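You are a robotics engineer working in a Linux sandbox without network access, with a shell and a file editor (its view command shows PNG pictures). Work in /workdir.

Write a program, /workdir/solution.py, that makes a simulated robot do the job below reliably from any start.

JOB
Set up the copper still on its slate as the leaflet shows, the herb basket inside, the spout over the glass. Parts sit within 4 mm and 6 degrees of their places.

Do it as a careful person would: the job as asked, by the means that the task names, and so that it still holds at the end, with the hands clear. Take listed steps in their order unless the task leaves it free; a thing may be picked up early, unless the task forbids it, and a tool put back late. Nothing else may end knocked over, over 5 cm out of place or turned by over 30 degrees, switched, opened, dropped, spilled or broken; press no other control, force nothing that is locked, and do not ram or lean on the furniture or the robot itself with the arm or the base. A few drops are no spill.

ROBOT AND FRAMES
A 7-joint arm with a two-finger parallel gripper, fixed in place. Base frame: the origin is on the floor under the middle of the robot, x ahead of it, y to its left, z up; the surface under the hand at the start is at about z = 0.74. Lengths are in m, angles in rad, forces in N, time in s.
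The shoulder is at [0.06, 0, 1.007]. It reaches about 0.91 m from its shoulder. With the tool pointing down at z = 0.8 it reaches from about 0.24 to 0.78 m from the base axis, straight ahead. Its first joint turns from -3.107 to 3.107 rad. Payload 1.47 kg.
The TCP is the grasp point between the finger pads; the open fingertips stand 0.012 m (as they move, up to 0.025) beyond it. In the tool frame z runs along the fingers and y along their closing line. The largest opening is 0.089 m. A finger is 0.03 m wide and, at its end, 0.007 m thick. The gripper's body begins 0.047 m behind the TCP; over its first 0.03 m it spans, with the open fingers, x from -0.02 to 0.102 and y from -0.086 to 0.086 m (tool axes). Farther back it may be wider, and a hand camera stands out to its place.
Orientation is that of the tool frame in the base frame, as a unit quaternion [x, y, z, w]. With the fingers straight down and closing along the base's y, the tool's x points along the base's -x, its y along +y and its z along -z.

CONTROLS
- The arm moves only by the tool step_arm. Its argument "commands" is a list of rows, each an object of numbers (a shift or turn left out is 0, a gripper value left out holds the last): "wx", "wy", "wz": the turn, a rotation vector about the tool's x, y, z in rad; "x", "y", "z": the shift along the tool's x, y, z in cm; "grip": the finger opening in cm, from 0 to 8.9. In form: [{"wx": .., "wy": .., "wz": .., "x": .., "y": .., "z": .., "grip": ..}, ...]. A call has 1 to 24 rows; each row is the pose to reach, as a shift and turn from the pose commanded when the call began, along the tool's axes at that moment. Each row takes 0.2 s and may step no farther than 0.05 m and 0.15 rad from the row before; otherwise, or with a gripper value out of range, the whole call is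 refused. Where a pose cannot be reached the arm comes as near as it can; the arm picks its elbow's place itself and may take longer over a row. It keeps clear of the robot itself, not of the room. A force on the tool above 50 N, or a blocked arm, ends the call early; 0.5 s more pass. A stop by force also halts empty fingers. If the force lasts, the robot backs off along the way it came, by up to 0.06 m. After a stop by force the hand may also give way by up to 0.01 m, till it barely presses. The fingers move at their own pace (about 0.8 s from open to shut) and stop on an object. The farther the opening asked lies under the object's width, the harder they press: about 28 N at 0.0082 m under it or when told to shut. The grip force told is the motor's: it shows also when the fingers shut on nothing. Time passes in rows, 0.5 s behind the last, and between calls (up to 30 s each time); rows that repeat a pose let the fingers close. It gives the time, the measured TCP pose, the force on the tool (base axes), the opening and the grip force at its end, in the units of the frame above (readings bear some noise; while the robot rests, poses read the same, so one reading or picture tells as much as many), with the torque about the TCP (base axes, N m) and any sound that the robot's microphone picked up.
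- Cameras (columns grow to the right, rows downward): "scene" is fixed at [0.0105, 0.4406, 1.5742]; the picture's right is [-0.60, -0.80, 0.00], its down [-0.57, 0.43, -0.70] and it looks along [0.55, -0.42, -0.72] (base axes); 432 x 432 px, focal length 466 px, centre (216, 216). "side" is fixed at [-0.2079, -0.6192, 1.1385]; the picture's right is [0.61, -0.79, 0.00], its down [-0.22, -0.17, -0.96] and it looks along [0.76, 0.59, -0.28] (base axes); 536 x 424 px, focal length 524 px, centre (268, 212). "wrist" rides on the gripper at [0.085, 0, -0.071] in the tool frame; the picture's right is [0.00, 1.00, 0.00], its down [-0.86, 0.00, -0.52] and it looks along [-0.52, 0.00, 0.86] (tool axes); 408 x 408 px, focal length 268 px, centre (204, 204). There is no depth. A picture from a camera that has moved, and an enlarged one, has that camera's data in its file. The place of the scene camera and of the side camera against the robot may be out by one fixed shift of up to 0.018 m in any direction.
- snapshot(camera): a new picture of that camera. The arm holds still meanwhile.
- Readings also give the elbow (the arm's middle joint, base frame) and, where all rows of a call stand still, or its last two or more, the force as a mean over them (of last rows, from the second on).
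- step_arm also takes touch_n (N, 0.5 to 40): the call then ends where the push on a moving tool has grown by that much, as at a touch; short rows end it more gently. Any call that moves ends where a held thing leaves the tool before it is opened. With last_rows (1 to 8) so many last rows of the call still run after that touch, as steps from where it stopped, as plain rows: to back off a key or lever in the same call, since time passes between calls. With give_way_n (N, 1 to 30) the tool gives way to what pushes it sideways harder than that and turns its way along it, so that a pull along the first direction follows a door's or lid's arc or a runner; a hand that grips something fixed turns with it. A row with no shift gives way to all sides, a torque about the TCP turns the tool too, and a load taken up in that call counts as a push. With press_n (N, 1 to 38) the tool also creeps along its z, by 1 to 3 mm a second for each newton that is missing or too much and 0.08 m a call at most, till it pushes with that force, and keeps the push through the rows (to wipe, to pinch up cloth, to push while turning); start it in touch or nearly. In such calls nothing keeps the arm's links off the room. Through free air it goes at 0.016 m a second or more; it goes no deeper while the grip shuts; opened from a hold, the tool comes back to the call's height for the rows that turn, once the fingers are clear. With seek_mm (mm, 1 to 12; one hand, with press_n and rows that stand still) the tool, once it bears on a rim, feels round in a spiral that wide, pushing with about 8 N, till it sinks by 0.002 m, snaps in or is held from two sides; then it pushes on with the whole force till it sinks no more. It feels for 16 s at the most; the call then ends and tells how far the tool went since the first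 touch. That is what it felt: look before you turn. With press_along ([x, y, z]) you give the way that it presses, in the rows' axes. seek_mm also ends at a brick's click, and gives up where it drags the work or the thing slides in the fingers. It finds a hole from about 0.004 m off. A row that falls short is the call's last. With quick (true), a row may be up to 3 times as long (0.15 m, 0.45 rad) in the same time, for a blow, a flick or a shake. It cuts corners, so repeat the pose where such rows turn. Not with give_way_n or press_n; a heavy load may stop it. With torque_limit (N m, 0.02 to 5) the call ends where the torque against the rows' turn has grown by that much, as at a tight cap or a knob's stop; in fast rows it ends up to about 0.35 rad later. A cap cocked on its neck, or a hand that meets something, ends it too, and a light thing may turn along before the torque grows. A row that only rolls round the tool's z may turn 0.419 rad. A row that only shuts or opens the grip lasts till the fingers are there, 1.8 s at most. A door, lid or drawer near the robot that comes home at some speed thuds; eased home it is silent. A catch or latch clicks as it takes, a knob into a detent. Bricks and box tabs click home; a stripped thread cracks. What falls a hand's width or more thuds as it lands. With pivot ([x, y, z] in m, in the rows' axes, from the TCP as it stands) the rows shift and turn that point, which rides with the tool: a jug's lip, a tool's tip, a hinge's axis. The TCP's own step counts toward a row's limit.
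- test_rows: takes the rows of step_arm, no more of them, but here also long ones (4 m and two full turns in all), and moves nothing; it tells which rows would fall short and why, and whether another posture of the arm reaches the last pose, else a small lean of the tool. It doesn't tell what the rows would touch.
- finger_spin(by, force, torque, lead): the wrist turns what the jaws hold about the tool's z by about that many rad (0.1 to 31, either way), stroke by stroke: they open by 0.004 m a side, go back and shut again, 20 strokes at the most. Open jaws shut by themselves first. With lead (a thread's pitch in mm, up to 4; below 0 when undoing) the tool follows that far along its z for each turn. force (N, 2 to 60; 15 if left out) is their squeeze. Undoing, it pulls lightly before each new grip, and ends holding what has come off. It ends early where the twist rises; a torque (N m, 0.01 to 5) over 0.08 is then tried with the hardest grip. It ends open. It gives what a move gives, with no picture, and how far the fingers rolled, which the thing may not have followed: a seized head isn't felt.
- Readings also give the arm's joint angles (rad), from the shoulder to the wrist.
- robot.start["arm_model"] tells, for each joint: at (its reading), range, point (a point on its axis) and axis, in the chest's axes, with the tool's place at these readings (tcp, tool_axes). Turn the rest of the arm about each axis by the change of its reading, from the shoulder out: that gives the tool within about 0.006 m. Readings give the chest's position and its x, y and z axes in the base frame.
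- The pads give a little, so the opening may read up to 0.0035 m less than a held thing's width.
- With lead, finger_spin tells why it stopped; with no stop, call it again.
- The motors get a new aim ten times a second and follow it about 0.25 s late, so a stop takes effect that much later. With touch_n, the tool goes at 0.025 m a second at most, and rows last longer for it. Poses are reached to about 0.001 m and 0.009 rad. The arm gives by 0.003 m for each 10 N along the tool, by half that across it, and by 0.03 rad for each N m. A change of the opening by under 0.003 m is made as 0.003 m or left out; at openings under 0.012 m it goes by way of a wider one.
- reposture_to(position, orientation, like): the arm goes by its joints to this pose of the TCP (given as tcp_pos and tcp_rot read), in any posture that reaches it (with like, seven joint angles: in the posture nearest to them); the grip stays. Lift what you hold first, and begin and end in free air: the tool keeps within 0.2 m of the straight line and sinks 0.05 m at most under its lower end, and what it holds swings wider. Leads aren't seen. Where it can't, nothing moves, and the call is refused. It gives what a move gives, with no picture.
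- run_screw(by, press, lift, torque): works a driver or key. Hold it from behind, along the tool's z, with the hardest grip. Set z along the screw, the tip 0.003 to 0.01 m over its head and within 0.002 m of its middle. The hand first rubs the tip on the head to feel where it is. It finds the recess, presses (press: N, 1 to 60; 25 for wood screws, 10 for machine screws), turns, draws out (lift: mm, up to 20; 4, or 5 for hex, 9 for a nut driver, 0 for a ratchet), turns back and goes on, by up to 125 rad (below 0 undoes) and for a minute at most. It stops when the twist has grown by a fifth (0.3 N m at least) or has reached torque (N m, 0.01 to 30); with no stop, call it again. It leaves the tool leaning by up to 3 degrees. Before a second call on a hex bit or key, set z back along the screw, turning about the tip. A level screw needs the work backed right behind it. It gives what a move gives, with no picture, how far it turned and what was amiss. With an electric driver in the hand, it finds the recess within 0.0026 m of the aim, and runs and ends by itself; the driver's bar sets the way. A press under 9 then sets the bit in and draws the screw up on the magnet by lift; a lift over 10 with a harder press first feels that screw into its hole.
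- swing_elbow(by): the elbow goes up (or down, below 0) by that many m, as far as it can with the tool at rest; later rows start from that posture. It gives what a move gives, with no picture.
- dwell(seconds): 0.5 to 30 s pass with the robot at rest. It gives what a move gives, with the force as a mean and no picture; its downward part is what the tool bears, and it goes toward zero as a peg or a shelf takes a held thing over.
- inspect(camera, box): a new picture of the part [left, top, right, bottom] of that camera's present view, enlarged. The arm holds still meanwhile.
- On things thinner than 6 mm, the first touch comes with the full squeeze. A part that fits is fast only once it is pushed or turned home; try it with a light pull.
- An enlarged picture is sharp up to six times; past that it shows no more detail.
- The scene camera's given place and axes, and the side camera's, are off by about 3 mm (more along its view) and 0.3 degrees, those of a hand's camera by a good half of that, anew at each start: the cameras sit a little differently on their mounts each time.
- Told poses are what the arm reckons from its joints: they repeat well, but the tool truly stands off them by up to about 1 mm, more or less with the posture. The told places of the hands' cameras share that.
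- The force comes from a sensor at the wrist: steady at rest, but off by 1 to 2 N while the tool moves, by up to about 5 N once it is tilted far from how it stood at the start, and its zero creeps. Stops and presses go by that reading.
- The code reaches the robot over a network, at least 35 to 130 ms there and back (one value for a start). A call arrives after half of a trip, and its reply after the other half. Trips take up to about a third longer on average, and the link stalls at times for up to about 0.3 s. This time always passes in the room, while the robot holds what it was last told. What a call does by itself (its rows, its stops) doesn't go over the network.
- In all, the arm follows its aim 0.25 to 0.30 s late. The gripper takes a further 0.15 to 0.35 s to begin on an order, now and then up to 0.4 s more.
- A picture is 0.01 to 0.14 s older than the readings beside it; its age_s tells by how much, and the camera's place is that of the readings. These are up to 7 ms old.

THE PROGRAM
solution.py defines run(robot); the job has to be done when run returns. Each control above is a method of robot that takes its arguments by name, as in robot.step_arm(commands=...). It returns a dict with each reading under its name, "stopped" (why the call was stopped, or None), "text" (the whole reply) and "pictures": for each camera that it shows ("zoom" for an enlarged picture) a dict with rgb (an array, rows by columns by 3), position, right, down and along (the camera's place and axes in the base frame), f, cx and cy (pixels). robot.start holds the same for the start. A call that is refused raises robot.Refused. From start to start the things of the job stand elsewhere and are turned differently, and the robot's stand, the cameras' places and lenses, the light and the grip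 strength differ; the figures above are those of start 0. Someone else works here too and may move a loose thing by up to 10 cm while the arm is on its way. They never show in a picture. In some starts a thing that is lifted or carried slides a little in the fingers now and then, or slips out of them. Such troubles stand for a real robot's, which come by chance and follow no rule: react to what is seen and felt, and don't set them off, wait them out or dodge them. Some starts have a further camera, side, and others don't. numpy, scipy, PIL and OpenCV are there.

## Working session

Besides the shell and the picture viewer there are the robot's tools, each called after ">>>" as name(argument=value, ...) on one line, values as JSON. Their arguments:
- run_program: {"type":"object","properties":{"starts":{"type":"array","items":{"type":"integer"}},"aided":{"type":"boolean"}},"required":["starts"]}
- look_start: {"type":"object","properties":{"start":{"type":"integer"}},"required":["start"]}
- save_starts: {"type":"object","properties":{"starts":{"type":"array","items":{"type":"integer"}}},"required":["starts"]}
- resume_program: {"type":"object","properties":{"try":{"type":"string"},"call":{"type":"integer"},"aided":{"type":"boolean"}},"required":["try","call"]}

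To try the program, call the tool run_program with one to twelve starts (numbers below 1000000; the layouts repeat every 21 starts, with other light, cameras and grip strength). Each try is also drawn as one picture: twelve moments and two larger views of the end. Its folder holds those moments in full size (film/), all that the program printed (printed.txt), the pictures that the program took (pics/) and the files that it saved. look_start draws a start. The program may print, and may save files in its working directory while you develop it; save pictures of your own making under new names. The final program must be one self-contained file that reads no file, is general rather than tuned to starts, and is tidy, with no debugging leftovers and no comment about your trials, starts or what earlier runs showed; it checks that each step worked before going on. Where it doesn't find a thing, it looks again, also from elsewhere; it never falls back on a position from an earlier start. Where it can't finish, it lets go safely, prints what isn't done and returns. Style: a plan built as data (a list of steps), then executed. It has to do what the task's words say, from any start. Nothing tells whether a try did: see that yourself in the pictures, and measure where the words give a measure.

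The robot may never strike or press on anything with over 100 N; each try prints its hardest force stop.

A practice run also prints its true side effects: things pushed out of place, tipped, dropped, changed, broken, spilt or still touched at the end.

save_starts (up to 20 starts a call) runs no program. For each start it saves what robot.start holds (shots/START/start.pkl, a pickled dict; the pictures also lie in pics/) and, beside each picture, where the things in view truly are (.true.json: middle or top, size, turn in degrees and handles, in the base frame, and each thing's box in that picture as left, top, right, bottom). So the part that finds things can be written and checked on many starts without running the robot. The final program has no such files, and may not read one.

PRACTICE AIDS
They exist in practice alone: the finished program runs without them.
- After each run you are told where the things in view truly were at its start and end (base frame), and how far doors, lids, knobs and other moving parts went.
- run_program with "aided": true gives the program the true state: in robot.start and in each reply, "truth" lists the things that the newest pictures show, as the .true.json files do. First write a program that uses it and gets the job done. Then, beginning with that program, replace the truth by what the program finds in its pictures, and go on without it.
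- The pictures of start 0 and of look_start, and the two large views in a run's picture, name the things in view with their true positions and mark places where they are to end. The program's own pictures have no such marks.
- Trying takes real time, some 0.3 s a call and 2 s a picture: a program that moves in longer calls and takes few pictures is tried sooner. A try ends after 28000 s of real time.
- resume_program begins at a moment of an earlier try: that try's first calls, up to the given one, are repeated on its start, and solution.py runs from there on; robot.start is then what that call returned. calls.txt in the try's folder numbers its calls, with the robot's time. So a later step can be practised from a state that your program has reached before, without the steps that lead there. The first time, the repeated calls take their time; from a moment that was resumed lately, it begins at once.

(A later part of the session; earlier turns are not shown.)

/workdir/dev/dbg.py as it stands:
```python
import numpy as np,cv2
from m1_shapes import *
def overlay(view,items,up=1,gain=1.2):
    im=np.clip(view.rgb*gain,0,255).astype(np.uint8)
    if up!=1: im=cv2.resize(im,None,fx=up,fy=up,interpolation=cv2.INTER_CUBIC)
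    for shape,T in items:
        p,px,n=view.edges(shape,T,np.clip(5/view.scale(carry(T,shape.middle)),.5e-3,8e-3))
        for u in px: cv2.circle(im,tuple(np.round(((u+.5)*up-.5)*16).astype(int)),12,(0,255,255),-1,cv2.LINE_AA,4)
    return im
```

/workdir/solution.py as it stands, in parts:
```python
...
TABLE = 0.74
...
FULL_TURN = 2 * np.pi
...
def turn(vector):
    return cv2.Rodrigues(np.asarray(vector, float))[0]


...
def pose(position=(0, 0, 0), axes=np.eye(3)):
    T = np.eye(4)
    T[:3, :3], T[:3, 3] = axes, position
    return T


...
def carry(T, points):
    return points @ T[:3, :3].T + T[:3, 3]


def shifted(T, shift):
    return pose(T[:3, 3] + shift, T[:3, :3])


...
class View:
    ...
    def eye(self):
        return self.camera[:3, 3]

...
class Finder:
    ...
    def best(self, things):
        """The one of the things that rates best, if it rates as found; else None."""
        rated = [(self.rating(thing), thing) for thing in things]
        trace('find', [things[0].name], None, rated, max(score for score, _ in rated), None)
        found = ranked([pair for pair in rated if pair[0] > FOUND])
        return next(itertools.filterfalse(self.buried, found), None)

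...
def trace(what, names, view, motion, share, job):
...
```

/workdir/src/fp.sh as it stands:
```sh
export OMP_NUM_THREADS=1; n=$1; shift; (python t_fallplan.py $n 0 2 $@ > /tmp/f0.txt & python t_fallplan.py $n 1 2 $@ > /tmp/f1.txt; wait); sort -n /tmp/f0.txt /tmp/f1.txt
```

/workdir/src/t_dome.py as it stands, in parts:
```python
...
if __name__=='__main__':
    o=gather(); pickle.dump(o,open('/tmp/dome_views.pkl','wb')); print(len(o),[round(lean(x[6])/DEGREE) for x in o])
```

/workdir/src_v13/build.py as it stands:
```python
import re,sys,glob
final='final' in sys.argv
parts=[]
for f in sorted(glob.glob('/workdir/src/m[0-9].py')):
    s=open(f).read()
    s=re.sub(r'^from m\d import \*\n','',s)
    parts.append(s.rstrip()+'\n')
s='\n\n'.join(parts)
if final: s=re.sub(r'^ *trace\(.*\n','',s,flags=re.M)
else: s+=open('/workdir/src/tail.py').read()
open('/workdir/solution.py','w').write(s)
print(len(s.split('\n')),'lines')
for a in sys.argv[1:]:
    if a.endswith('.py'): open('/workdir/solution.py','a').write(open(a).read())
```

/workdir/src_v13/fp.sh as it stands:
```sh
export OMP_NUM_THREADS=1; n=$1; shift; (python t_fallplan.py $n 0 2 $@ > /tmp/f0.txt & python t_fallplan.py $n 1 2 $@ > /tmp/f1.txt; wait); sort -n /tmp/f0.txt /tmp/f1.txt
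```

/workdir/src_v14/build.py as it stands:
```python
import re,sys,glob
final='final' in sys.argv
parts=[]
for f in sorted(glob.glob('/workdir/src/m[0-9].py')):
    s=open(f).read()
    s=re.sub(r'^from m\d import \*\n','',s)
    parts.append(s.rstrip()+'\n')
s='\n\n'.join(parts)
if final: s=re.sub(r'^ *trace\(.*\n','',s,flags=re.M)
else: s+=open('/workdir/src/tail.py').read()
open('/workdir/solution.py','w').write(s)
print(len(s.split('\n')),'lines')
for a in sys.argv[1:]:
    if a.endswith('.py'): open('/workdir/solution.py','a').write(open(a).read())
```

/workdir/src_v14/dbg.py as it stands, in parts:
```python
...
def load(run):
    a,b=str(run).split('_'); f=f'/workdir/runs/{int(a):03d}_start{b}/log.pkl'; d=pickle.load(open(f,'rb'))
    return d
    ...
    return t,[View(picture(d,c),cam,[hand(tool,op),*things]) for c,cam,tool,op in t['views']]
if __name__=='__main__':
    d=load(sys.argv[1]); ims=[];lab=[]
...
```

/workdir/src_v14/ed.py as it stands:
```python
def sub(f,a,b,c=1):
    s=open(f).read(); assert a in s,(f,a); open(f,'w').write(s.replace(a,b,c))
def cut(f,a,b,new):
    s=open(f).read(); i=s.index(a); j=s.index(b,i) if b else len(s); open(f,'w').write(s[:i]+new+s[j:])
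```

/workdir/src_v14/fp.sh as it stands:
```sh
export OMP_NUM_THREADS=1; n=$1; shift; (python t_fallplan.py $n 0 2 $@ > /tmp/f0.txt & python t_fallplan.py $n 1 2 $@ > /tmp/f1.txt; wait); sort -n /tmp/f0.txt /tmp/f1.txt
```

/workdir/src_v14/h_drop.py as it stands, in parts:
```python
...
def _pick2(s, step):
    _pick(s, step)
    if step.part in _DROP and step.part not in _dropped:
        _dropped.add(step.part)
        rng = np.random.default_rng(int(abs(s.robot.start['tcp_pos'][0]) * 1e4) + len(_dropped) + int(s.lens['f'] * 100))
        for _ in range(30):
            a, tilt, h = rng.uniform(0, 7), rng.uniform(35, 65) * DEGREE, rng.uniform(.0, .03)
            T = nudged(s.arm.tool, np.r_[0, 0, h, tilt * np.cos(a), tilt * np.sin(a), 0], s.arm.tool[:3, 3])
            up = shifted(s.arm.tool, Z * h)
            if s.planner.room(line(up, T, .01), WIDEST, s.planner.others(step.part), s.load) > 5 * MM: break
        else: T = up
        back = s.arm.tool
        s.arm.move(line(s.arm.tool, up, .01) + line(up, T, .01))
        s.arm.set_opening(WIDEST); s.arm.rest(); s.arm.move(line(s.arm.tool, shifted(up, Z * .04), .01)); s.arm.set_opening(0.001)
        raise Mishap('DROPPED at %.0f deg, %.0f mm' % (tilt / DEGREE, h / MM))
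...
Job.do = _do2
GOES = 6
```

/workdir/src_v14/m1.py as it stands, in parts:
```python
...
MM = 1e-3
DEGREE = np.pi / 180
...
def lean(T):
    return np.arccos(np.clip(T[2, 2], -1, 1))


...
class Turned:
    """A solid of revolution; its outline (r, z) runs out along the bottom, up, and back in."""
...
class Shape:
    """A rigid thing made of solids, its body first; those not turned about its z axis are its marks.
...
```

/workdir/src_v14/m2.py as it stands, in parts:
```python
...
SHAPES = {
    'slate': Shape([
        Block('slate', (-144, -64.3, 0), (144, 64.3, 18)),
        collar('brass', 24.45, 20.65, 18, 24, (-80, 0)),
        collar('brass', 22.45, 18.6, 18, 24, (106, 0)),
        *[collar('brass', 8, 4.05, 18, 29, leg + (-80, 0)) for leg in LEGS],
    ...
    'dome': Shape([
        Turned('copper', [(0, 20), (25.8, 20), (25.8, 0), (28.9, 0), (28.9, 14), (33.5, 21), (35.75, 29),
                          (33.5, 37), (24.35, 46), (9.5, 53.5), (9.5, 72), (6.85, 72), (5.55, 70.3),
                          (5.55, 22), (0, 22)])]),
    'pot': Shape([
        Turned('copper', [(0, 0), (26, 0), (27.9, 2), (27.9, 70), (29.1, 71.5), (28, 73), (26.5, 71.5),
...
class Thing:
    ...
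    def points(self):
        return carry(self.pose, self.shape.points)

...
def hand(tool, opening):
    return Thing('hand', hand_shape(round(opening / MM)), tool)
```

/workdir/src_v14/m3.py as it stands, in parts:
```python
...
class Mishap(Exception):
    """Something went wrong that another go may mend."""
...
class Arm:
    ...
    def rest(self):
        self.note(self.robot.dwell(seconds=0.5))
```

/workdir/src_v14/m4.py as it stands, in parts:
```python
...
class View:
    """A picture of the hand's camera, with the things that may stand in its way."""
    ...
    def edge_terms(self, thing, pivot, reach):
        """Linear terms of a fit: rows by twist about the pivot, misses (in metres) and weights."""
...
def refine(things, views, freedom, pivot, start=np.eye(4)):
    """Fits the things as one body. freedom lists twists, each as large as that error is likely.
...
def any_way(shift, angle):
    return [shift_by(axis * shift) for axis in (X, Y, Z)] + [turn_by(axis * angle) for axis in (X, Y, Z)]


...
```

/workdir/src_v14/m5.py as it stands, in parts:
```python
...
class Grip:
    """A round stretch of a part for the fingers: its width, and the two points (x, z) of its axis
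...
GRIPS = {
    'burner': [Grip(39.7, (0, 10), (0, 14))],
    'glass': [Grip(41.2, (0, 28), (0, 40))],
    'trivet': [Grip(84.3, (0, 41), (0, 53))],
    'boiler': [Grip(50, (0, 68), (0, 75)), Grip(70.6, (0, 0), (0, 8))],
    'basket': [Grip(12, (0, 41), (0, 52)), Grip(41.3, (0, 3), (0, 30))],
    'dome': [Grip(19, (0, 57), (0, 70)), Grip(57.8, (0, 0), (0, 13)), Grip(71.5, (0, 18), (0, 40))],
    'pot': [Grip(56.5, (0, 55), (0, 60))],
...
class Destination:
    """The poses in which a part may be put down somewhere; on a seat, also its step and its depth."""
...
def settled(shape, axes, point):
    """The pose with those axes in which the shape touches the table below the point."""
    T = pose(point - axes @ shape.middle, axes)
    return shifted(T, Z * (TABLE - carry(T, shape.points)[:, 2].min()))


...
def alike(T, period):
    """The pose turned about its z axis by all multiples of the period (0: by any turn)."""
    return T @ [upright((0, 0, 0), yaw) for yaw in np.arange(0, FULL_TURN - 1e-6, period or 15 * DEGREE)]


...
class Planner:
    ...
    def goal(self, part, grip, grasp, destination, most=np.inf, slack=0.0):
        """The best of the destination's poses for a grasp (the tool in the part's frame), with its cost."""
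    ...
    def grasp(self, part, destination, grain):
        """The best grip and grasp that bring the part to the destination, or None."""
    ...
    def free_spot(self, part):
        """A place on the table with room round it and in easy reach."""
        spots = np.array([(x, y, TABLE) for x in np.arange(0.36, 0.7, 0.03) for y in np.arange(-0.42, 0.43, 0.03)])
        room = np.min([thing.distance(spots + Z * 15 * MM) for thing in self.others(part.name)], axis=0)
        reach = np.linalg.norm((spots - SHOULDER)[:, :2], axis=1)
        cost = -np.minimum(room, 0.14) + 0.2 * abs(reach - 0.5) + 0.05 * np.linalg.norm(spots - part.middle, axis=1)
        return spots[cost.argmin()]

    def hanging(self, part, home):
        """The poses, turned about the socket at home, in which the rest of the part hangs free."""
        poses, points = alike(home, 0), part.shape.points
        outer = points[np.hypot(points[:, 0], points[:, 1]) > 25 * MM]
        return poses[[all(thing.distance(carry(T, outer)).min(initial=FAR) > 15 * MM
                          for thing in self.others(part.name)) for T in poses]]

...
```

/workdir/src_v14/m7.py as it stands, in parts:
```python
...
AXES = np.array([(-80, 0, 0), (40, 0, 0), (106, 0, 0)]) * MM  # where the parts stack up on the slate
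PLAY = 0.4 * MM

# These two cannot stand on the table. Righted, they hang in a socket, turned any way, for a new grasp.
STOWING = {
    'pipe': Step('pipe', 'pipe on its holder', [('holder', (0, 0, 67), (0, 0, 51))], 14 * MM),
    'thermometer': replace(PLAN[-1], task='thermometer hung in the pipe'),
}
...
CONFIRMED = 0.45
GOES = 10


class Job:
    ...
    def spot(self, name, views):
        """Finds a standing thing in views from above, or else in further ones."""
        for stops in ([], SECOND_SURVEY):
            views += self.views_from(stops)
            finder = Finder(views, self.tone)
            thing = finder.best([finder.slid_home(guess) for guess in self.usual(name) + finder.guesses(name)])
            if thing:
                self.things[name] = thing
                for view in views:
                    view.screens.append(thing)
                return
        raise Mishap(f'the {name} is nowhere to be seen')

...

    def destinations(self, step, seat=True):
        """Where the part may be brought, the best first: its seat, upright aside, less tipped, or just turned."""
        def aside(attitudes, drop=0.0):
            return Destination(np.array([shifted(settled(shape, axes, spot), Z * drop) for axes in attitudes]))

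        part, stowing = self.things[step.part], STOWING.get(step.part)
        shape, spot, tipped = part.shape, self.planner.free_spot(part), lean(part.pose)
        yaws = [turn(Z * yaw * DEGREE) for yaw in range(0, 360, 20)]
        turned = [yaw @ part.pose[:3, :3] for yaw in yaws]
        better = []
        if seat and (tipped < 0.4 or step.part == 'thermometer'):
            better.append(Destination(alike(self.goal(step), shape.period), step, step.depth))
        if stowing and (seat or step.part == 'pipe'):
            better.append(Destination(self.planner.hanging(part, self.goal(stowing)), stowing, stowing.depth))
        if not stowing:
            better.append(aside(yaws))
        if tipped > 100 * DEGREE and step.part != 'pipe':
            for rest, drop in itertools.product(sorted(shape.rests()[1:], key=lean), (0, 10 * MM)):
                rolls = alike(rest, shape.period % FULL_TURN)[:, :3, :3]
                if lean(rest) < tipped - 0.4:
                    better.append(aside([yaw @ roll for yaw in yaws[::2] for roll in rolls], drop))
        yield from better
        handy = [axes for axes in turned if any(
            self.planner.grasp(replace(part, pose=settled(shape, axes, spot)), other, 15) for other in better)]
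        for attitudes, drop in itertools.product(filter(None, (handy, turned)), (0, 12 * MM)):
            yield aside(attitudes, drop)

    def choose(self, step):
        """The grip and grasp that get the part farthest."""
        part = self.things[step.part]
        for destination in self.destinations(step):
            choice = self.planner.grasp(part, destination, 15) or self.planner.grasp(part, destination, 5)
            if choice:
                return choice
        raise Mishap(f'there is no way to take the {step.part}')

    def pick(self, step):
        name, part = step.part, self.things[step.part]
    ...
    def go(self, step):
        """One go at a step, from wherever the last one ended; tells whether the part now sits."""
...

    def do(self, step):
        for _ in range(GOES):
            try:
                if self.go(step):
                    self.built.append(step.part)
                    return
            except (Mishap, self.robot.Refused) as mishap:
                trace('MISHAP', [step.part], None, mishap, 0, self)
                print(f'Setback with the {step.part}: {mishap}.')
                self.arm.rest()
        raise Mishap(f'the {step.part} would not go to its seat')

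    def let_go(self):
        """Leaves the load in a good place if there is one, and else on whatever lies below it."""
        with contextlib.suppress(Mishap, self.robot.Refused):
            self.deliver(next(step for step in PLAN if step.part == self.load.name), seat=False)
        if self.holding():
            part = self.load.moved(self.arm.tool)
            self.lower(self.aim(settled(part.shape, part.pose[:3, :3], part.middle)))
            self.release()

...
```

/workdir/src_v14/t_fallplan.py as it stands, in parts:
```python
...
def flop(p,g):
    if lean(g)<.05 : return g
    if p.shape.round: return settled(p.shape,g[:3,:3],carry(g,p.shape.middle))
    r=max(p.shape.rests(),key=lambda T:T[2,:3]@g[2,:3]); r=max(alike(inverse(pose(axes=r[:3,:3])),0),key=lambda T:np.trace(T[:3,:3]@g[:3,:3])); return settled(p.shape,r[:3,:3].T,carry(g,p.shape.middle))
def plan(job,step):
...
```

```bash
cd /workdir/src; cat > t_dome2.py <<'E'
from dbg import *
import time
o=pickle.load(open('/tmp/dome_views.pkl','rb'))
ly=[x for x in o if lean(x[6])>1.9][::4]; mid=[x for x in o if 1<lean(x[6])<1.9][::3]; up=[x for x in o if lean(x[6])<.1][::3]
sel=ly+mid+up
views=[View(x[2],x[3],[hand(x[4],x[5])]) for x in sel]; poses=[x[6] for x in sel]
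def shape(ol): return Shape([Turned('copper',[tuple(c) for c in ol])],spacing=12*MM)
def fit(ol):
    sh=shape(ol); s=[]
    for k,v in enumerate(views):
        th=Thing('dome',sh,poses[k]); m,share=refine([th],[v],any_way(MM,DEGREE),th.middle); poses[k]=m@poses[k]; s.append(share)
    return np.array(s)
def score(ol):
    sh=shape(ol); return np.mean([(lambda th:v.edge_terms(th,th.middle,.6*MM)[2].mean())(Thing('dome',sh,T)) for v,T in zip(views,poses)])
old=[(0,20),(25.8,20),(25.8,0),(28.9,0),(28.9,14),(33.5,21),(35.75,29),(33.5,37),(24.35,46),(9.5,53.5),(9.5,72),(6.85,72),(5.55,70.3),(5.55,22),(0,22)]
if __name__=='__main__':
    print(len(sel),fit(old).round(2),score(old))
    ol=np.array([(5.55,48),(25.4,24),(25.4,1.3),(26.4,0),(28.9,0),(28.9,13),(33.3,21),(35.6,29),(33.5,37),(24.35,46),(9.5,53.5),(9.5,72),(6.85,72),(5.55,70.3)])
    free=[[(0,1)],[(1,1)],[(1,0),(2,0)],[(2,1)],[(3,0)],[(4,0),(5,0)],[(5,1)],[(6,0)],[(6,1)],[(7,0)],[(7,1)],[(8,0)],[(8,1)],[(9,0)],[(9,1)],[(10,1)],[(10,0),(11,0)]]
    for step in (1.5,.8,.4,.4,.2,.2,.1):
        print(fit(ol).round(2)); best=score(ol)
        for f in free:
            for sg in (1,-1):
                moved=False
                for _ in range(6):
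                    n=ol.copy()
                    for i in f: n[i]+=sg*step*(1 if f[0][1] else .4)
                    s=score(n)
                    if s>best+2e-4: ol,best,moved=n,s,True
                    else: break
                if moved: break
        print(step,round(best,3),[tuple(c) for c in ol.round(2).tolist()],flush=True)
    print(fit(ol).round(2))
E
OMP_NUM_THREADS=1 timeout 570 python t_dome2.py
```

```text
27 [0.75 0.6  0.61 0.79 0.63 0.59 0.59 0.63 0.52 0.58 0.66 0.61 0.42 0.59 0.7  0.81 0.75 0.7  0.79 0.55 0.67 0.74 0.75 0.71 0.76 0.71 0.7 ] 0.6986391936846275
[0.75 0.58 0.68 0.76 0.74 0.66 0.58 0.51 0.57 0.55 0.62 0.61 0.57 0.43 0.69 0.79 0.72 0.65 0.75 0.59 0.6  0.75 0.74 0.71 0.78 0.71 0.69]
1.5 0.738 [(5.55, 51.0), (25.4, 24.0), (25.4, 1.3), (26.4, 0.0), (28.9, 0.0), (28.9, 13.0), (33.9, 21.0), (35.6, 29.0), (33.5, 37.0), (23.75, 46.0), (9.5, 55.0), (9.5, 72.0), (6.85, 72.0), (5.55, 70.3)]
[0.79 0.63 0.78 0.8  0.77 0.68 0.61 0.52 0.6  0.66 0.66 0.69 0.6  0.43 0.74 0.87 0.75 0.76 0.84 0.63 0.72 0.78 0.79 0.76 0.81 0.75 0.74]
0.8 0.76 [(5.55, 51.0), (25.4, 24.0), (25.4, 1.3), (26.72, 0.0), (28.9, 0.0), (28.9, 13.0), (33.9, 20.2), (35.6, 28.2), (33.5, 37.0), (23.75, 46.0), (9.5, 55.0), (9.5, 72.0), (6.85, 72.0), (5.55, 70.3)]
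[0.79 0.76 0.84 0.81 0.81 0.77 0.72 0.52 0.69 0.68 0.65 0.67 0.69 0.45 0.75 0.87 0.78 0.77 0.84 0.76 0.69 0.81 0.83 0.8  0.84 0.8  0.79]
0.4 0.788 [(5.55, 51.0), (25.56, 24.0), (25.56, 1.3), (26.72, 0.0), (28.74, 0.0), (28.74, 13.4), (33.9, 20.2), (35.6, 28.2), (33.5, 37.0), (23.91, 46.0), (9.5, 55.0), (9.5, 72.0), (6.85, 72.0), (5.55, 70.3)]
[0.81 0.86 0.85 0.81 0.8  0.81 0.82 0.52 0.79 0.69 0.66 0.68 0.73 0.49 0.78 0.87 0.77 0.79 0.84 0.82 0.71 0.82 0.82 0.79 0.84 0.81 0.8 ]
0.4 0.796 [(5.55, 51.0), (25.56, 24.4), (25.56, 1.3), (26.72, 0.0), (28.74, 0.0), (28.74, 13.4), (33.9, 20.2), (35.6, 28.2), (33.5, 37.0), (23.91, 46.0), (9.5, 55.0), (9.5, 72.0), (6.85, 72.0), (5.55, 70.3)]
[0.81 0.86 0.84 0.81 0.8  0.81 0.82 0.55 0.79 0.7  0.65 0.68 0.72 0.8  0.79 0.87 0.77 0.79 0.84 0.83 0.71 0.81 0.82 0.79 0.84 0.81 0.79]
0.2 0.815 [(5.55, 51.0), (25.48, 24.4), (25.48, 1.3), (26.72, 0.0), (28.74, 0.0), (28.74, 13.4), (33.9, 20.2), (35.68, 28.2), (33.5, 37.0), (23.91, 46.0), (9.42, 55.0), (9.42, 72.0), (6.85, 72.0), (5.55, 70.3)]
[0.81 0.87 0.86 0.85 0.81 0.81 0.83 0.89 0.8  0.73 0.65 0.7  0.74 0.82 0.8  0.88 0.78 0.8  0.86 0.85 0.73 0.78 0.83 0.79 0.81 0.81 0.8 ]
0.2 0.83 [(5.55, 50.8), (25.48, 24.4), (25.48, 1.3), (26.72, 0.0), (28.74, 0.0), (28.74, 13.4), (33.9, 20.2), (35.68, 28.2), (33.42, 37.0), (23.91, 46.0), (9.42, 55.0), (9.42, 72.0), (6.85, 72.0), (5.55, 70.3)]
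[0.82 0.87 0.87 0.86 0.81 0.81 0.83 0.89 0.8  0.73 0.66 0.71 0.73 0.83 0.8  0.89 0.79 0.8  0.87 0.85 0.73 0.78 0.83 0.8  0.81 0.82 0.81]
0.1 0.833 [(5.55, 50.8), (25.48, 24.4), (25.48, 1.3), (26.72, 0.0), (28.74, 0.0), (28.74, 13.4), (33.86, 20.1), (35.68, 28.2), (33.38, 37.1), (23.91, 46.0), (9.42, 55.0), (9.42, 72.0), (6.85, 72.0), (5.55, 70.3)]
[0.82 0.88 0.87 0.86 0.82 0.82 0.83 0.89 0.8  0.74 0.65 0.71 0.74 0.83 0.8  0.89 0.79 0.8  0.87 0.85 0.73 0.77 0.83 0.8  0.81 0.82 0.81]
```

```bash
cd /workdir/src; grep -n "class Mishap" -A3 m3.py; cat m3.py | sed -n 1,141p
```

```text
9:class Mishap(Exception):
10-    """Something went wrong that another go may mend."""
11-
12-
from m2 import *
# ---------------------------------------------------------------- the arm

SHOULDER = np.array([0.06, 0, 0])
HAND_DOWN = np.diag([1.0, -1, -1])
MOST_TWIST = 160 * DEGREE


class Mishap(Exception):
    """Something went wrong that another go may mend."""


def station(tool):
    """Bearing, radius and height of the tool, and against the bearing its twist and tilt (x, y)."""
    x, y, z = tool[:3, 3] - SHOULDER
    bearing = np.arctan2(y, x)
    axes = turn(-Z * bearing) @ tool[:3, :3] @ HAND_DOWN
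    tilt = turn_vector(axes @ turn(-Z * heading(axes)))[:2]
    return np.array([bearing, np.hypot(x, y), z, heading(axes), *tilt])


def tool_at(bearing, radius, height, twist=0.0, tilt_x=0.0, tilt_y=0.0):
    return pose(SHOULDER + [radius * np.cos(bearing), radius * np.sin(bearing), height],
                turn(Z * bearing) @ turn([tilt_x, tilt_y, 0]) @ turn(Z * twist) @ HAND_DOWN)


def apart(a, b):
    """Distance and angle between two poses."""
    return np.linalg.norm(b[:3, 3] - a[:3, 3]), np.linalg.norm(turn_vector(b[:3, :3] @ a[:3, :3].T))


def line(a, b, pace):
    """Poses on the straight way from a to b."""
    twist = np.r_[b[:3, 3] - a[:3, 3], turn_vector(b[:3, :3] @ a[:3, :3].T)]
    distance, angle = apart(a, b)
    count = int(max(distance / pace, angle / 0.06)) + 1
    return [nudged(a, twist * k / count, a[:3, 3]) for k in range(1, count + 1)]


def arc(a, b, pace):
    """Poses on the way round the shoulder between two stations."""
    change = abs(b - a)
    distance = np.linalg.norm(change[:3] * [max(a[1], b[1]), 1, 1])
    tilt = max(np.linalg.norm(a[4:]), np.linalg.norm(b[4:]))
    angle = np.hypot(b[0] + b[3] - a[0] - a[3], np.linalg.norm(change[4:]) + change[0] * tilt)
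    count = int(max(distance / pace, angle / 0.12)) + 1
    return [tool_at(*(a + (b - a) * k / count)) for k in range(1, count + 1)]


def backed(tool, distance):
    return shifted(tool, -tool[:3, 2] * distance)


class Arm:
    """Moves the robot, keeps its latest readings and tells which poses it can take."""

    def __init__(self, robot):
        self.robot = robot
        model, chest = robot.start['arm_model'], np.array(robot.start['chest position'])
        self.model_joints = np.array(model['at'])
        self.model_pivots = np.array(model['point']) + chest
        self.model_axes = unit(np.array(model['axis']))
        self.model_tool = pose(np.array(model['tcp']) + chest,
                               Rotation.from_matrix(np.array(model['tool_axes']).T).as_matrix())
        self.lowest, self.highest = (np.array(model['range']) + [0.1, -0.1]).T
        self.lowest[3] = 0.68  # keeps the elbow short of straight
        self.note(robot.start)

    def note(self, reply):
        self.tool = pose(reply['tcp_pos'], Rotation.from_quat(reply['tcp_rot']).as_matrix())
        self.joints = np.array(reply['joint angles'])
        self.opening = reply['width']
        return reply.get('stopped')

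    def forward(self, joints):
        """The tool's pose, and a point and the direction of each joint's axis."""
        motion, pivots, axes = np.eye(4), [], []
        for pivot, axis, angle in zip(self.model_pivots, self.model_axes, joints - self.model_joints):
            pivots.append(carry(motion, pivot))
            axes.append(motion[:3, :3] @ axis)
            R = turn(axis * angle)
            motion = motion @ pose(pivot - R @ pivot, R)
        return motion @ self.model_tool, np.array(pivots), np.array(axes)

    def solve(self, tool):
        """Joint angles with the elbow up that reach the pose, or None."""
        bearing, _, _, twist, _, _ = station(tool)
        if abs(twist) > MOST_TWIST:
            return None
        joints = np.array([bearing, 0.3, 0, 1.6, 0, 1.3, -twist])
        ease = np.array([1, 1, 0.3, 1, 1, 1, 1])
        misses = [np.inf] * 3
        while True:
            now, pivots, axes = self.forward(joints)
            miss = np.r_[tool[:3, 3] - now[:3, 3], 0.3 * turn_vector(tool[:3, :3] @ now[:3, :3].T)]
            misses.append(np.linalg.norm(miss))
            if misses[-1] < 0.5 * MM:
                return joints
            if misses[-1] > 0.8 * misses[-4]:
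                return None
            J = np.vstack([np.cross(axes, now[:3, 3] - pivots).T, 0.3 * axes.T]) * ease
            change = ease * (J.T @ np.linalg.solve(J @ J.T + 1e-4 * np.eye(6), miss))
            joints = np.clip(joints + change * min(1, 0.5 / abs(change).max()), self.lowest, self.highest)

    def follow(self, poses, **options):
        """Goes through the poses; tells why it stopped short, if it did."""
        for first in range(0, len(poses), 24):
            rows = []
            for target in poses[first:first + 24]:
                step = inverse(self.tool) @ target
                values = np.r_[step[:3, 3] * 100, turn_vector(step[:3, :3])]
                rows.append(dict(zip(('x', 'y', 'z', 'wx', 'wy', 'wz'), values.tolist())))
            stopped = self.note(self.robot.step_arm(commands=rows, **options))
            if stopped:
                return stopped.partition(';')[0]
            if apart(self.tool, target)[0] > 8 * MM:
                return 'the arm fell short of its aim'
        return None

    def move(self, poses, **options):
        stopped = self.follow(poses, **options)
        if stopped:
            raise Mishap(stopped)

    def settle(self, target):
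        """Makes up the small miss that a move leaves."""
        for _ in range(3):
            distance, angle = apart(self.tool, target)
            if distance > 0.2 * MM or angle > 0.003:
                self.move(line(self.tool, target, 5 * MM))

    def reposture(self, target):
        self.note(self.robot.reposture_to(
            position=target[:3, 3].tolist(), like=self.solve(target).tolist(),
            orientation=Rotation.from_matrix(target[:3, :3]).as_quat().tolist()))

    def set_opening(self, opening):
        self.note(self.robot.step_arm(commands=[{'grip': float(np.clip(opening, 0, WIDEST)) * 100}]))

    def rest(self):
        self.note(self.robot.dwell(seconds=0.5))
```

```bash
cd /workdir/src; ls /tmp/fall_*.pkl; cat m6.py
```

```text
/tmp/fall_basket.pkl
/tmp/fall_boiler.pkl
/tmp/fall_burner.pkl
/tmp/fall_dome.pkl
/tmp/fall_glass.pkl
/tmp/fall_pipe.pkl
/tmp/fall_pot.pkl
/tmp/fall_thermometer.pkl
/tmp/fall_trivet.pkl
from m5 import *
# ---------------------------------------------------------------- finding things on the table

AREA_LOW, AREA_HIGH = np.array([0.22, -0.72]), np.array([0.96, 0.72])
COARSE_CELL = 4 * MM
FOUND = 0.18


def table_tone(views):
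    spots = np.array([(x, y, TABLE) for x in np.arange(0.3, 0.8, 0.02) for y in np.arange(-0.5, 0.5, 0.02)])
    table = Thing('table', None, None)
    return np.median(np.concatenate([
        sample(view.tone, view.project(spots)[None])[0][view.shows(table, spots)] for view in views]), axis=0)


def thinned(chosen, most):
    """The indices of at most so many of the chosen, spread without a pattern."""
    return np.random.default_rng(0).permutation(np.flatnonzero(chosen))[:most]


def facing(thing, eye, most):
    """The indices of at most so many points of the thing's skin that face the eye and that it does not hide."""
    points, normals = thing.points, thing.shape.normals @ thing.pose[:3, :3].T
    some = thinned((unit(eye - points) * normals).sum(1) > 0.35, most)
    return some[~thing.hides(points[some], eye)]


def peaks(score, cell, count, spacing):
    """The highest points of a map of the table, each as its score and place."""
    score, reach = score.copy(), int(spacing / cell) + 1
    for _ in range(count):
        i, j = np.unravel_index(score.argmax(), score.shape)
        yield score[i, j], np.r_[AREA_LOW + np.array([i, j]) * cell, 0]
        score[max(i - reach, 0):i + reach, max(j - reach, 0):j + reach] = -np.inf


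def distinct(things, count):
    """The first so many of the things that do not lie alike."""
    kept = []
    for thing in things:
        if len(kept) < count and all(
                np.dot(apart(thing.pose, other.pose), [1, thing.shape.radius]) > 0.5 * thing.shape.radius
                for other in kept):
            kept.append(thing)
    return kept


class Finder:
    """Looks for things in several views at once, by their edges and their colours."""

    def __init__(self, views, tone):
        self.views = views
        self.likeness = functools.cache(lambda view, colour: view.likeness(colour, tone))

    @staticmethod
    def uncovered(view, bare=None):
        """1 where the picture shows no known thing, or only one of the bare colour; else 0."""
        mask = np.ones(view.rgb.shape[:2], np.float32)
        for thing in view.screens:
            for solid in thing.shape.solids:
                points = carry(thing.pose, np.concatenate([p for p, _ in solid.skin(thing.shape.radius / 8)]))
                points = points[(points - view.eye) @ view.camera[:3, 2] > 0.02]
                if len(points) and solid.colour != bare:
                    cv2.fillConvexPoly(mask, cv2.convexHull(view.project(points).astype(np.int32)), 0)
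        return cv2.erode(mask, np.ones((3, 3)))

    def layer(self, kind, height, cell, masks):
        """A map of a colour, or of edges, in the level plane at that height: the mean of the views."""
        size = tuple(((AREA_HIGH - AREA_LOW) / cell).astype(int))
        total, count = 0, 1e-3
        for view, mask in zip(self.views, masks):
            lens = np.array([[view.f, 0, view.centre[0]], [0, view.f, view.centre[1]], [0, 0, 1]])
            plane = np.c_[X * cell, Y * cell, np.r_[AREA_LOW, height] - view.eye]
            if kind == 'edge':
                field = view.edge_field(0.7 * cell * view.scale(np.r_[view.eye[:2], height]))
                c, s = doubled(unit(view.camera[None, :2, 0]))[0]
                image = field @ np.float32([[c, s], [s, -c]])
            else:
                image = self.likeness(view, kind)[..., None]
            seen = cv2.warpPerspective(np.dstack([mask, image * mask[..., None]]),
                                       lens @ view.camera[:3, :3].T @ plane, size,
                                       flags=cv2.INTER_LINEAR | cv2.WARP_INVERSE_MAP)
            total, count = total + seen[..., 1:], count + seen[..., :1]
        return (total / count).transpose(2, 1, 0)

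    def guesses(self, name):
        """The thing standing upright in its likeliest poses, if the views look straight down."""
        shape = SHAPES[name]
        cell = np.clip(shape.radius / 20, 2.5 * MM, 6 * MM)
        masks = [self.uncovered(view) for view in self.views]
        border, size = int(shape.radius / cell) + 2, ((AREA_HIGH - AREA_LOW) / cell).astype(int)

        @functools.lru_cache(maxsize=None)
        def padded(kind, level):
            layer = self.layer(kind, TABLE + level * 2 * cell, cell, masks)
            return np.pad(layer, ((0, 0), (border, border), (border, border)))

        def at(kind, point):
            i, j = np.round(point[:2] / cell).astype(int) + border
            return padded(kind, round((point[2] - TABLE) / (2 * cell)))[:, i:i + size[0], j:j + size[1]]

        thing = Thing(name, shape, settled(shape, np.eye(3), np.zeros(3)))
        edges, directions = shape.edges(shape.middle + Z, shape.radius / 15)
        level = thinned((abs(directions[:, 2]) < 0.9) & (edges[:, 2] < 0.14), 100)
        skin = facing(thing, thing.middle + Z, 1000)
        skin = skin[shape.points[skin, 2] < 0.14][:60]
        yaws = np.arange(0, shape.period or 1e-9, max(8 * MM / shape.radius, 2 * DEGREE))
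        if name == 'leaflet':
            yaws = yaws[abs(wrapped(yaws + 90 * DEGREE)) < 45 * DEGREE]  # it faces the robot
        found = []
        for yaw in yaws:
            T = upright((0, 0, 0), yaw) @ thing.pose
            normals = doubled(unit(np.cross(Z, directions[level] @ T[:3, :3].T)[:, :2])).astype(np.float32)
            edge = sum(np.tensordot(n, at('edge', p), 1) for p, n in zip(carry(T, edges[level]), normals))
            colour = sum(at(c, p)[0] for p, c in zip(carry(T, shape.points[skin]), shape.colours[skin]))
            found += [(score, Thing(name, shape, shifted(T, place)))
                      for score, place in peaks(edge * colour, cell, 3, shape.radius)]
        return distinct(ranked(found), 5)

    def patches(self, thing, most):
        """For each view and colour: the view, the colour's map and the thing's points that should show so."""
        for view in self.views:
            some = facing(thing, view.eye, most)
            points, colours = thing.points[some], thing.shape.colours[some]
            shown = view.shows(thing, points)
            for colour in sorted(set(colours[shown])):
                yield view, self.likeness(view, colour), points[shown & (colours == colour)]

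    def match(self, thing, twists, pivot, grain, by_chance=BY_CHANCE):
        """For each twist, how well it lays the thing's edges and colours on those of the views."""
        total = agreement([thing], self.views, twists, pivot, grain, by_chance)
        for view, likeness, points in self.patches(thing, 80):
            total += sample(likeness, view.project(displaced(points, twists, pivot))).sum(1)
        return total

    def rating(self, thing):
        """How well the thing's edges and colours agree with the views."""
        edges, colours = [np.zeros(20)], [np.zeros(20)]
        for view in self.views:
            _, pixels, normals = view.edges(thing, thing.shape.radius / 15)
            if len(pixels):
                edges.append((sample(view.edge_field(0), pixels[None])[0] * doubled(normals)).sum(1))
        colours += [sample(likeness, view.project(points)[None])[0]
                    for view, likeness, points in self.patches(thing, 2000)]
        return np.concatenate(edges).mean() * np.concatenate(colours).mean() / thing.shape.clarity

    def slid_home(self, thing):
        """The thing moved on its level to where it fits the views."""
        views = [view for view in self.views if view.shows(thing, thing.points[::20]).mean() > 0.2]
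        twists = twist_grid((shift_by(X * 1.5 * MM), 5), (shift_by(Y * 1.5 * MM), 5),
                            (turn_by(Z * 2 * MM / thing.shape.radius), 0 if thing.shape.round else 5))
        thing = thing.moved(search([thing], views, twists, thing.middle, 2 * MM))
        thing = thing.moved(best_spin(thing, views))
        return thing.moved(refine([thing], views, on_table(3 * MM, 3 * DEGREE), thing.middle)[0])

    def buried(self, thing):
        """Whether the thing would reach into the table or into known things."""
        points = thing.points
        clear = [points[:, 2] - TABLE] + [known.distance(points) for known in self.views[0].screens]
        return (np.min(clear, axis=0) < -3 * MM).mean() > 0.05

    def best(self, things):
        """The one of the things that rates best, if it rates as found; else None."""
        rated = [(self.rating(thing), thing) for thing in things]
        trace('find', [things[0].name], None, rated, max(score for score, _ in rated), None)
        found = ranked([pair for pair in rated if pair[0] > FOUND])
        return next(itertools.filterfalse(self.buried, found), None)

    def stray_colours(self):
        """For each part, a map of where its colour shows on the table or slate, apart from known things."""
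        masks = [self.uncovered(view, bare='slate') for view in self.views]
        kinds = {name: SHAPES[name].solids[0].colour.replace('steel', 'detail') for name in GRIPS}  # the table is grey
        maps = {kind: cv2.GaussianBlur(self.layer(kind, TABLE + 15 * MM, COARSE_CELL, masks)[0], (0, 0), 3.5)
                for kind in set(kinds.values())}
        return {name: maps[kind] for name, kind in kinds.items()}

    def turned_home(self, thing):
        """The thing moved and turned any way to where it fits the views."""
        for grain in np.array([3, 3, 1.5, 0.8]) * np.clip(thing.shape.radius / 40, MM, 1.7 * MM):
            twists = twist_grid(*((twist, 1) for twist in any_way(grain, 1.5 * grain / thing.shape.radius)))
            for _ in range(4):
                step = twists[self.match(thing, twists, thing.middle, grain).argmax()]
                thing = thing.moved(motion_of(step, thing.middle))
                if not step.any():
                    break
            thing = thing.moved(best_spin(thing, self.views) if grain < 2 * MM else np.eye(4))
        return thing.moved(refine([thing], self.views, any_way(2 * MM, 3 * DEGREE), thing.middle)[0])

    def fallen(self, name, point, tilts):
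        """The thing in its likeliest poses near the point, from a search with each of the tilts."""
        shape, found = SHAPES[name], []
        grain = np.clip(shape.radius / 10, 3 * MM, 6 * MM)
        shifts = twist_grid((shift_by(X * grain), 7), (shift_by(Y * grain), 7), (shift_by(Z * 9 * MM), 1))
        shifts += shift_by(Z * 9 * MM)
        for tilt in tilts:
            level = shape.round and not 0.05 < lean(tilt) < 3.1
            for yaw in [0] if level else np.arange(0, 360, 15) * DEGREE:
                thing = Thing(name, shape, settled(shape, turn(Z * yaw) @ tilt[:3, :3], point))
                scores = self.match(thing, shifts, thing.middle, grain, by_chance=0.1)
                found.append((scores.max(), thing.moved(pose(shifts[scores.argmax(), :3]))))
        return distinct(ranked(found), 8)
```

```bash
cd /workdir/src; cat > /tmp/e.py <<'E'
import sys; sys.path.insert(0,'/workdir/src')
from ed import *
cut('m2.py',"        Turned('copper', [(0, 20), (25.8, 20)","    'pot': Shape([",
"""        Turned('copper', [(5.55, 51), (25.5, 24.4), (25.5, 1.3), (26.7, 0), (28.75, 0), (28.75, 13.4), (33.9, 20.1),
                          (35.7, 28.2), (33.4, 37.1), (23.9, 46), (9.45, 55), (9.45, 72), (6.85, 72),
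                          (5.55, 70.3)])]),
""")
sub('m5.py',"Grip(57.8, (0, 0), (0, 13))","Grip(57.5, (0, 0), (0, 13))")
cut('m7.py',"    def destinations(self","    def choose(self",
'''    def destinations(self, step, seat=True):
        """Where the part may be brought, the best first: its seat, upright aside, less tipped, or just turned.

        Where a turn on the table would open the way to one of these, that turn comes before the next best."""
        def aside(attitudes, drop=0.0):
            return Destination(np.array([shifted(settled(shape, axes, spot), Z * drop) for axes in attitudes]))

        def rolled(tilt):
            return [yaw @ roll for yaw in yaws[::2] for roll in alike(tilt, shape.period % FULL_TURN)[:, :3, :3]]

        def opens(axes, destinations):
            lying = replace(part, pose=settled(shape, axes, spot))
            return any(self.planner.grasp(lying, destination, 15) for destination in destinations)

        part, stowing = self.things[step.part], STOWING.get(step.part)
        shape, spot, tipped = part.shape, self.planner.free_spot(part), lean(part.pose)
        yaws = [turn(Z * yaw * DEGREE) for yaw in range(0, 360, 20)]
        turned = [yaw @ part.pose[:3, :3] for yaw in yaws]
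        righted, less_tipped = [], []
        if seat and (tipped < 0.4 or step.part == 'thermometer'):
            righted.append(Destination(alike(self.goal(step), shape.period), step, step.depth))
        if stowing and (seat or step.part == 'pipe'):
            righted.append(Destination(self.planner.hanging(part, self.goal(stowing)), stowing, stowing.depth))
        if not stowing:
            righted.append(aside(yaws))
        if tipped > 100 * DEGREE and not shape.period:
            righted += [aside(rolled(pose(axes=turn(X * tilt)))) for tilt in ROCKING]
        if tipped > 100 * DEGREE and step.part != 'pipe':
            rests = [rest for rest in sorted(shape.rests()[1:], key=lean) if lean(rest) < tipped - 0.4]
            less_tipped = [aside(rolled(rest), drop) for rest in rests for drop in (0, 10 * MM)]
        for better in (righted, less_tipped):
            yield from better
            handy = [axes for axes in turned if opens(axes, better)]
            yield from (aside(handy, drop) for drop in (0, 12 * MM) if handy)
        yield from (aside(turned, drop) for drop in (0, 12 * MM))

''')
sub('m7.py',"PLAY = 0.4 * MM\n","PLAY = 0.4 * MM\nROCKING = (15 * DEGREE, 30 * DEGREE)  # let go at these leans, a round part rocks upright\n")
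sub('m3.py','''    """Something went wrong that another go may mend."""

''','''    """Something went wrong that another go may mend."""


class Impasse(Mishap):
    """A mishap that another go will hardly mend."""

''')
sub('m7.py',"raise Mishap(f'the {name} is nowhere to be seen')","raise Impasse(f'the {name} is nowhere to be seen')",2)
sub('m7.py',"raise Mishap(f'there is no way to take","raise Impasse(f'there is no way to take")
sub('m7.py',"GOES = 10\n","GOES = 20\nIMPASSES = 4\n")
cut('m7.py',"    def do(self, step)","    def let_go(self",
'''    def do(self, step):
        impasses = 0
        for _ in range(GOES):
            try:
                if self.go(step):
                    self.built.append(step.part)
                    return
            except (Mishap, self.robot.Refused) as mishap:
                trace('MISHAP', [step.part], None, mishap, 0, self)
                impasses += isinstance(mishap, Impasse)
                if impasses == IMPASSES:
                    raise
                print(f'Setback with the {step.part}: {mishap}.')
                self.arm.rest()
        raise Mishap(f'the {step.part} would not go to its seat')

''')
sub('t_fallplan.py',"    if lean(g)<.05 : return g\n","    if lean(g)<.05 : return g\n    if lean(g)<.6 and not p.shape.period: return settled(p.shape,np.eye(3),carry(g,p.shape.middle))\n")
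E
python /tmp/e.py; python build.py; python - <<'E'
import sys; sys.path.insert(0,'/workdir')
from solution import *
for n in GRIPS: print(n,[(round(lean(T)/DEGREE),round((carry(T,SHAPES[n].points.mean(0))[2]-TABLE)/MM,1)) for T in SHAPES[n].rests()])
E
timeout 560 bash fp.sh dome
```

```text
1851 lines
burner [(0, np.float64(12.8)), (136, np.float64(18.6)), (90, np.float64(19.8)), (180, np.float64(24.2))]
glass [(0, np.float64(22.0)), (87, np.float64(19.1)), (180, np.float64(21.7))]
trivet [(0, np.float64(42.9)), (180, np.float64(13.1)), (68, np.float64(38.8)), (84, np.float64(41.9)), (106, np.float64(43.7))]
boiler [(0, np.float64(34.6)), (118, np.float64(41.9)), (180, np.float64(43.4)), (45, np.float64(46.4)), (66, np.float64(48.1))]
basket [(0, np.float64(23.6)), (84, np.float64(22.4)), (135, np.float64(24.8)), (180, np.float64(31.2))]
dome [(0, np.float64(28.6)), (125, np.float64(31.8)), (75, np.float64(34.8)), (92, np.float64(35.3)), (180, np.float64(43.4))]
pot [(0, np.float64(42.2)), (89, np.float64(27.4)), (118, np.float64(37.4)), (180, np.float64(52.8))]
pipe [(0, np.float64(59.6)), (95, np.float64(7.6)), (95, np.float64(7.6)), (167, np.float64(22.8)), (17, np.float64(36.9)), (74, np.float64(58.4)), (92, np.float64(58.7))]
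thermometer [(0, np.float64(25.7)), (180, np.float64(6.3)), (57, np.float64(14.2)), (90, np.float64(14.7))]
 0 s0   75 r0.57 g0>0 g0>seat 1s
 1 s1  125 r0.74 g2>15 g0>seat 3s
 2 s2   76 r0.22 g0>0 g0>seat 1s
 3 s4  125 r0.47 g2>15 g0>seat 3s
 4 s5  123 r0.62 g2>15 g0>seat 4s
 5 s6  127 r0.84 g2>15 g0>seat 3s
 6 s7  124 r0.72 g2>15 g0>seat 4s
 7 s8   76 r0.87 NONE {} 64s
 8 s9  124 r0.49 g2>15 g0>seat 3s
 9 s10  79 r0.65 g0>0 g0>seat 1s
10 s12  77 r0.74 g0>0 g0>seat 1s
11 s13  74 r0.45 g0>0 g0>seat 0s
12 s14 125 r0.64 g2>15 g0>seat 4s
13 s15  77 r0.67 g0>0 g0>seat 0s
14 s16  74 r0.35 g0>0 g0>seat 1s
15 s17  76 r0.26 g0>0 g0>seat 1s
16 s18 127 r0.45 g2>15 g0>seat 2s
17 s19 128 r0.49 g2>15 g0>seat 2s
```

```bash
cd /workdir/src; for n in boiler basket burner; do echo == $n; timeout 180 bash fp.sh $n; done
```

```text
== boiler
== basket
 0 s0  136 r0.62 g1>30 g0>seat 2s
 1 s1  134 r0.59 g1>15 g0>seat 2s
 2 s2   84 r0.54 g0>0 g0>seat 0s
 3 s4   84 r0.55 g0>0 g0>seat 1s
 4 s5  134 r0.75 g1>30 g0>seat 2s
 5 s6   86 r0.70 g0>0 g0>seat 1s
 6 s7   85 r0.67 g0>0 g0>seat 0s
 7 s8   84 r0.65 g0>0 g0>seat 0s
 8 s9   86 r0.36 g0>0 g0>seat 0s
 9 s10 134 r0.60 g1>30 g0>seat 2s
10 s12  86 r0.67 g0>0 g0>seat 1s
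11 s13  84 r0.79 g1>84 g0>0 g0>seat 10s
12 s14  86 r0.83 NONE {} 26s
13 s15 133 r0.69 g1>133 g1>30 g0>seat 27s
14 s16 134 r0.77 g1>30 g0>seat 3s
15 s17  86 r0.65 g0>0 g0>seat 0s
16 s18  84 r0.78 g0>84 g0>0 g0>seat 8s
17 s19  84 r0.33 g0>0 g0>seat 0s
== burner
 0 s0  136 r0.67 g0>90 g0>90 g0>0 g0>seat 13s
 1 s1  135 r0.28 g0>90 g0>0 g0>seat 10s
 2 s2   91 r0.34 g0>0 g0>seat 3s
 3 s4   91 r0.35 g0>0 g0>seat 3s
 4 s5  136 r0.48 g0>90 g0>0 g0>seat 10s
 5 s6   90 r0.61 g0>90 g0>0 g0>seat 7s
 6 s7  136 r0.78 NONE {'boiler': 1} 45s
 7 s8  136 r0.81 g0>90 g0>90 g0>0 g0>seat 13s
 8 s9  136 r0.48 g0>90 g0>90 g0>0 g0>seat 13s
 9 s10 136 r0.35 g0>90 g0>90 g0>0 g0>seat 12s
10 s12  91 r0.66 g0>91 g0>0 g0>seat 7s
11 s13  91 r0.65 g0>91 g0>0 g0>seat 6s
12 s14 136 r0.46 g0>90 g0>0 g0>seat 10s
13 s15 136 r0.80 NONE {'leaflet': 9} 45s
14 s16 136 r0.63 g0>90 g0>0 g0>seat 18s
15 s17 136 r0.59 g0>90 g0>90 g0>0 g0>seat 14s
16 s18 136 r0.40 g0>90 g0>0 g0>seat 10s
17 s19  92 r0.68 g0>92 g0>0 g0>seat 8s
```

```bash
cd /workdir/src; for n in pot trivet glass; do echo == $n; timeout 190 bash fp.sh $n; done
```

```text
== pot
 0 s0   90 r0.28 g0>0 g0>seat 1s
 1 s1   90 r0.63 g0>90 g0>0 g0>seat 6s
 2 s2   90 r0.54 g0>0 g0>seat 0s
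 3 s4   89 r0.26 g0>0 g0>seat 1s
 4 s5   90 r0.42 g0>0 g0>seat 0s
 5 s6   89 r0.57 g0>0 g0>seat 0s
 6 s7   90 r0.41 g0>0 g0>seat 0s
 7 s8   90 r0.47 g0>0 g0>seat 0s
 8 s9   90 r0.34 g0>0 g0>seat 0s
 9 s10 119 r0.73 g0>0 g0>seat 0s
10 s12 114 r0.53 g0>0 g0>seat 1s
11 s13 121 r0.30 g0>0 g0>seat 0s
12 s14  90 r0.35 g0>0 g0>seat 0s
13 s15  90 r0.68 g0>90 g0>0 g0>seat 6s
14 s16  90 r0.60 g0>0 g0>seat 0s
15 s17  90 r0.79 NONE {'leaflet': 5} 22s
16 s18  90 r0.54 g0>0 g0>seat 1s
17 s19  89 r0.35 g0>0 g0>seat 1s
== trivet
 0 s0   66 r0.49 g0>0 g0>seat 0s
 1 s1  180 r0.51 g0>84 g0>0 g0>seat 22s
 2 s2  180 r0.70 g0>84 g0>0 g0>seat 15s
 3 s4  180 r0.54 g0>84 g0>0 g0>seat 18s
 4 s5   68 r0.51 g0>0 g0>seat 0s
 5 s6  180 r0.56 g0>84 g0>0 g0>seat 19s
 6 s7  180 r0.55 g0>84 g0>0 g0>seat 20s
 7 s8   68 r0.74 g0>0 g0>seat 0s
 8 s9  180 r0.64 g0>84 g0>0 g0>seat 13s
 9 s10  67 r0.47 g0>0 g0>seat 0s
10 s12  67 r0.60 g0>0 g0>seat 0s
11 s13 180 r0.48 g0>84 g0>0 g0>seat 22s
12 s14  67 r0.61 g0>0 g0>seat 0s
13 s15  66 r0.54 g0>0 g0>seat 0s
14 s16 180 r0.53 g0>84 g0>0 g0>seat 20s
15 s17 180 r0.29 g0>84 g0>0 g0>seat 18s
16 s18  67 r0.60 g0>0 g0>seat 0s
17 s19  67 r0.30 g0>0 g0>seat 0s
== glass
```

```bash
cd /workdir/src; pkill -f t_fallplan; sleep 1; sed -i 's/if tipped > 100 \* DEGREE and not shape.period:/if tipped > 60 * DEGREE and not shape.period:/' m7.py; python build.py; timeout 560 bash fp.sh boiler; cat /tmp/f0.txt /tmp/f1.txt | wc -l; pkill -f t_fallplan
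```

```text
1851 lines
 0 s0  115 r0.69 g1>115 g0>0 g0>seat 31s
 1 s1  180 r0.67 g1>66 g0>0 g0>seat 36s
 2 s2  180 r0.70 g1>66 g0>0 g0>seat 37s
 3 s4  178 r0.68 g1>45 g0>0 g0>seat 28s
 4 s5  179 r0.66 g1>66 g0>0 g0>seat 39s
 5 s6  179 r0.32 g1>45 g0>0 g0>seat 31s
 6 s7  179 r0.71 g1>45 g0>0 g0>seat 28s
 7 s8  121 r0.51 g0>15 g0>seat 6s
 8 s9  118 r0.82 g1>118 g0>15 g0>seat 42s
 9 s10 180 r0.41 g1>66 g0>0 g0>seat 49s
10 s12 179 r0.61 g1>45 g0>0 g0>seat 30s
11 s13 120 r0.65 g0>30 g0>seat 5s
12 s14 180 r0.66 g1>66 g0>0 g0>seat 38s
13 s15 117 r0.89 g1>117 g0>15 g0>seat 44s
14 s16 119 r0.63 g0>30 g0>seat 8s
15 s17 119 r0.89 NONE {} 116s
16 s18 119 r0.70 g1>119 g0>15 g0>seat 62s
17 s19 180 r0.64 g1>66 g0>0 g0>seat 39s
18
```

```bash
cd /workdir/src; sed -i "s/^_DROP = .*/_DROP = 'boiler dome'.split()/; s/^GOES = 6//; s/rng.uniform(35, 65) \* DEGREE, rng.uniform(.0, .03)/rng.uniform(55, 75) * DEGREE, rng.uniform(.0, .02)/" h_drop.py; python build.py h_drop.py; cat brief.py
```

```text
1851 lines
import sys,glob,re
for r in sys.argv[1:]:
  a,_,b=r.partition('_')
  for f in sorted(glob.glob(f'/workdir/runs/{int(a):03d}_start{b or "*"}/trace.txt')):
    print('==',f.split('/')[-2]); on=False; seen={}; last=None
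    for l in open(f):
        p=l.split()
        if len(p)>2 and p[1]=='gripped': on=True
        if not on and not (len(p)>1 and p[1]=='MISHAP'): continue
        if len(p)>3 and p[1] in('load','measure'):
            v=[np for np in re.findall(r'\[([^\]]*)\]',l)]
            big=len(v)>2 and max(abs(float(x)) for x in v[2].split())>2.5
            if float(p[3])>.5 and not big: continue
        if len(p)>3 and p[1]=='lowered':
            if abs(float(p[3]))<2: continue
            l=' '.join(p[:4])
        if len(p)>3 and p[1]=='gripped' and abs(float(l.split()[-1].strip(']') or l.split()[-2]))<20 and last!='find': continue
        if len(p)>1 and p[1] in('study','seek','unwind'): continue
        if len(p)>1 and p[1]=='find': l=re.sub(r'all \[.*?\] leans \[.*?\]','',l)
        k=' '.join(p[1:3]+p[4:8]) if len(p)>1 and p[1]=='MISHAP' else ' '.join(p[1:3]); seen[k]=seen.get(k,0)+1
        if seen[k]>4: continue
        if len(p)>1 and p[1] in ('find','gripped'): last=p[1]
        print(re.sub(' +',' ',l.strip()).replace('; the commanded pose is now the measured one','')[:175])
```

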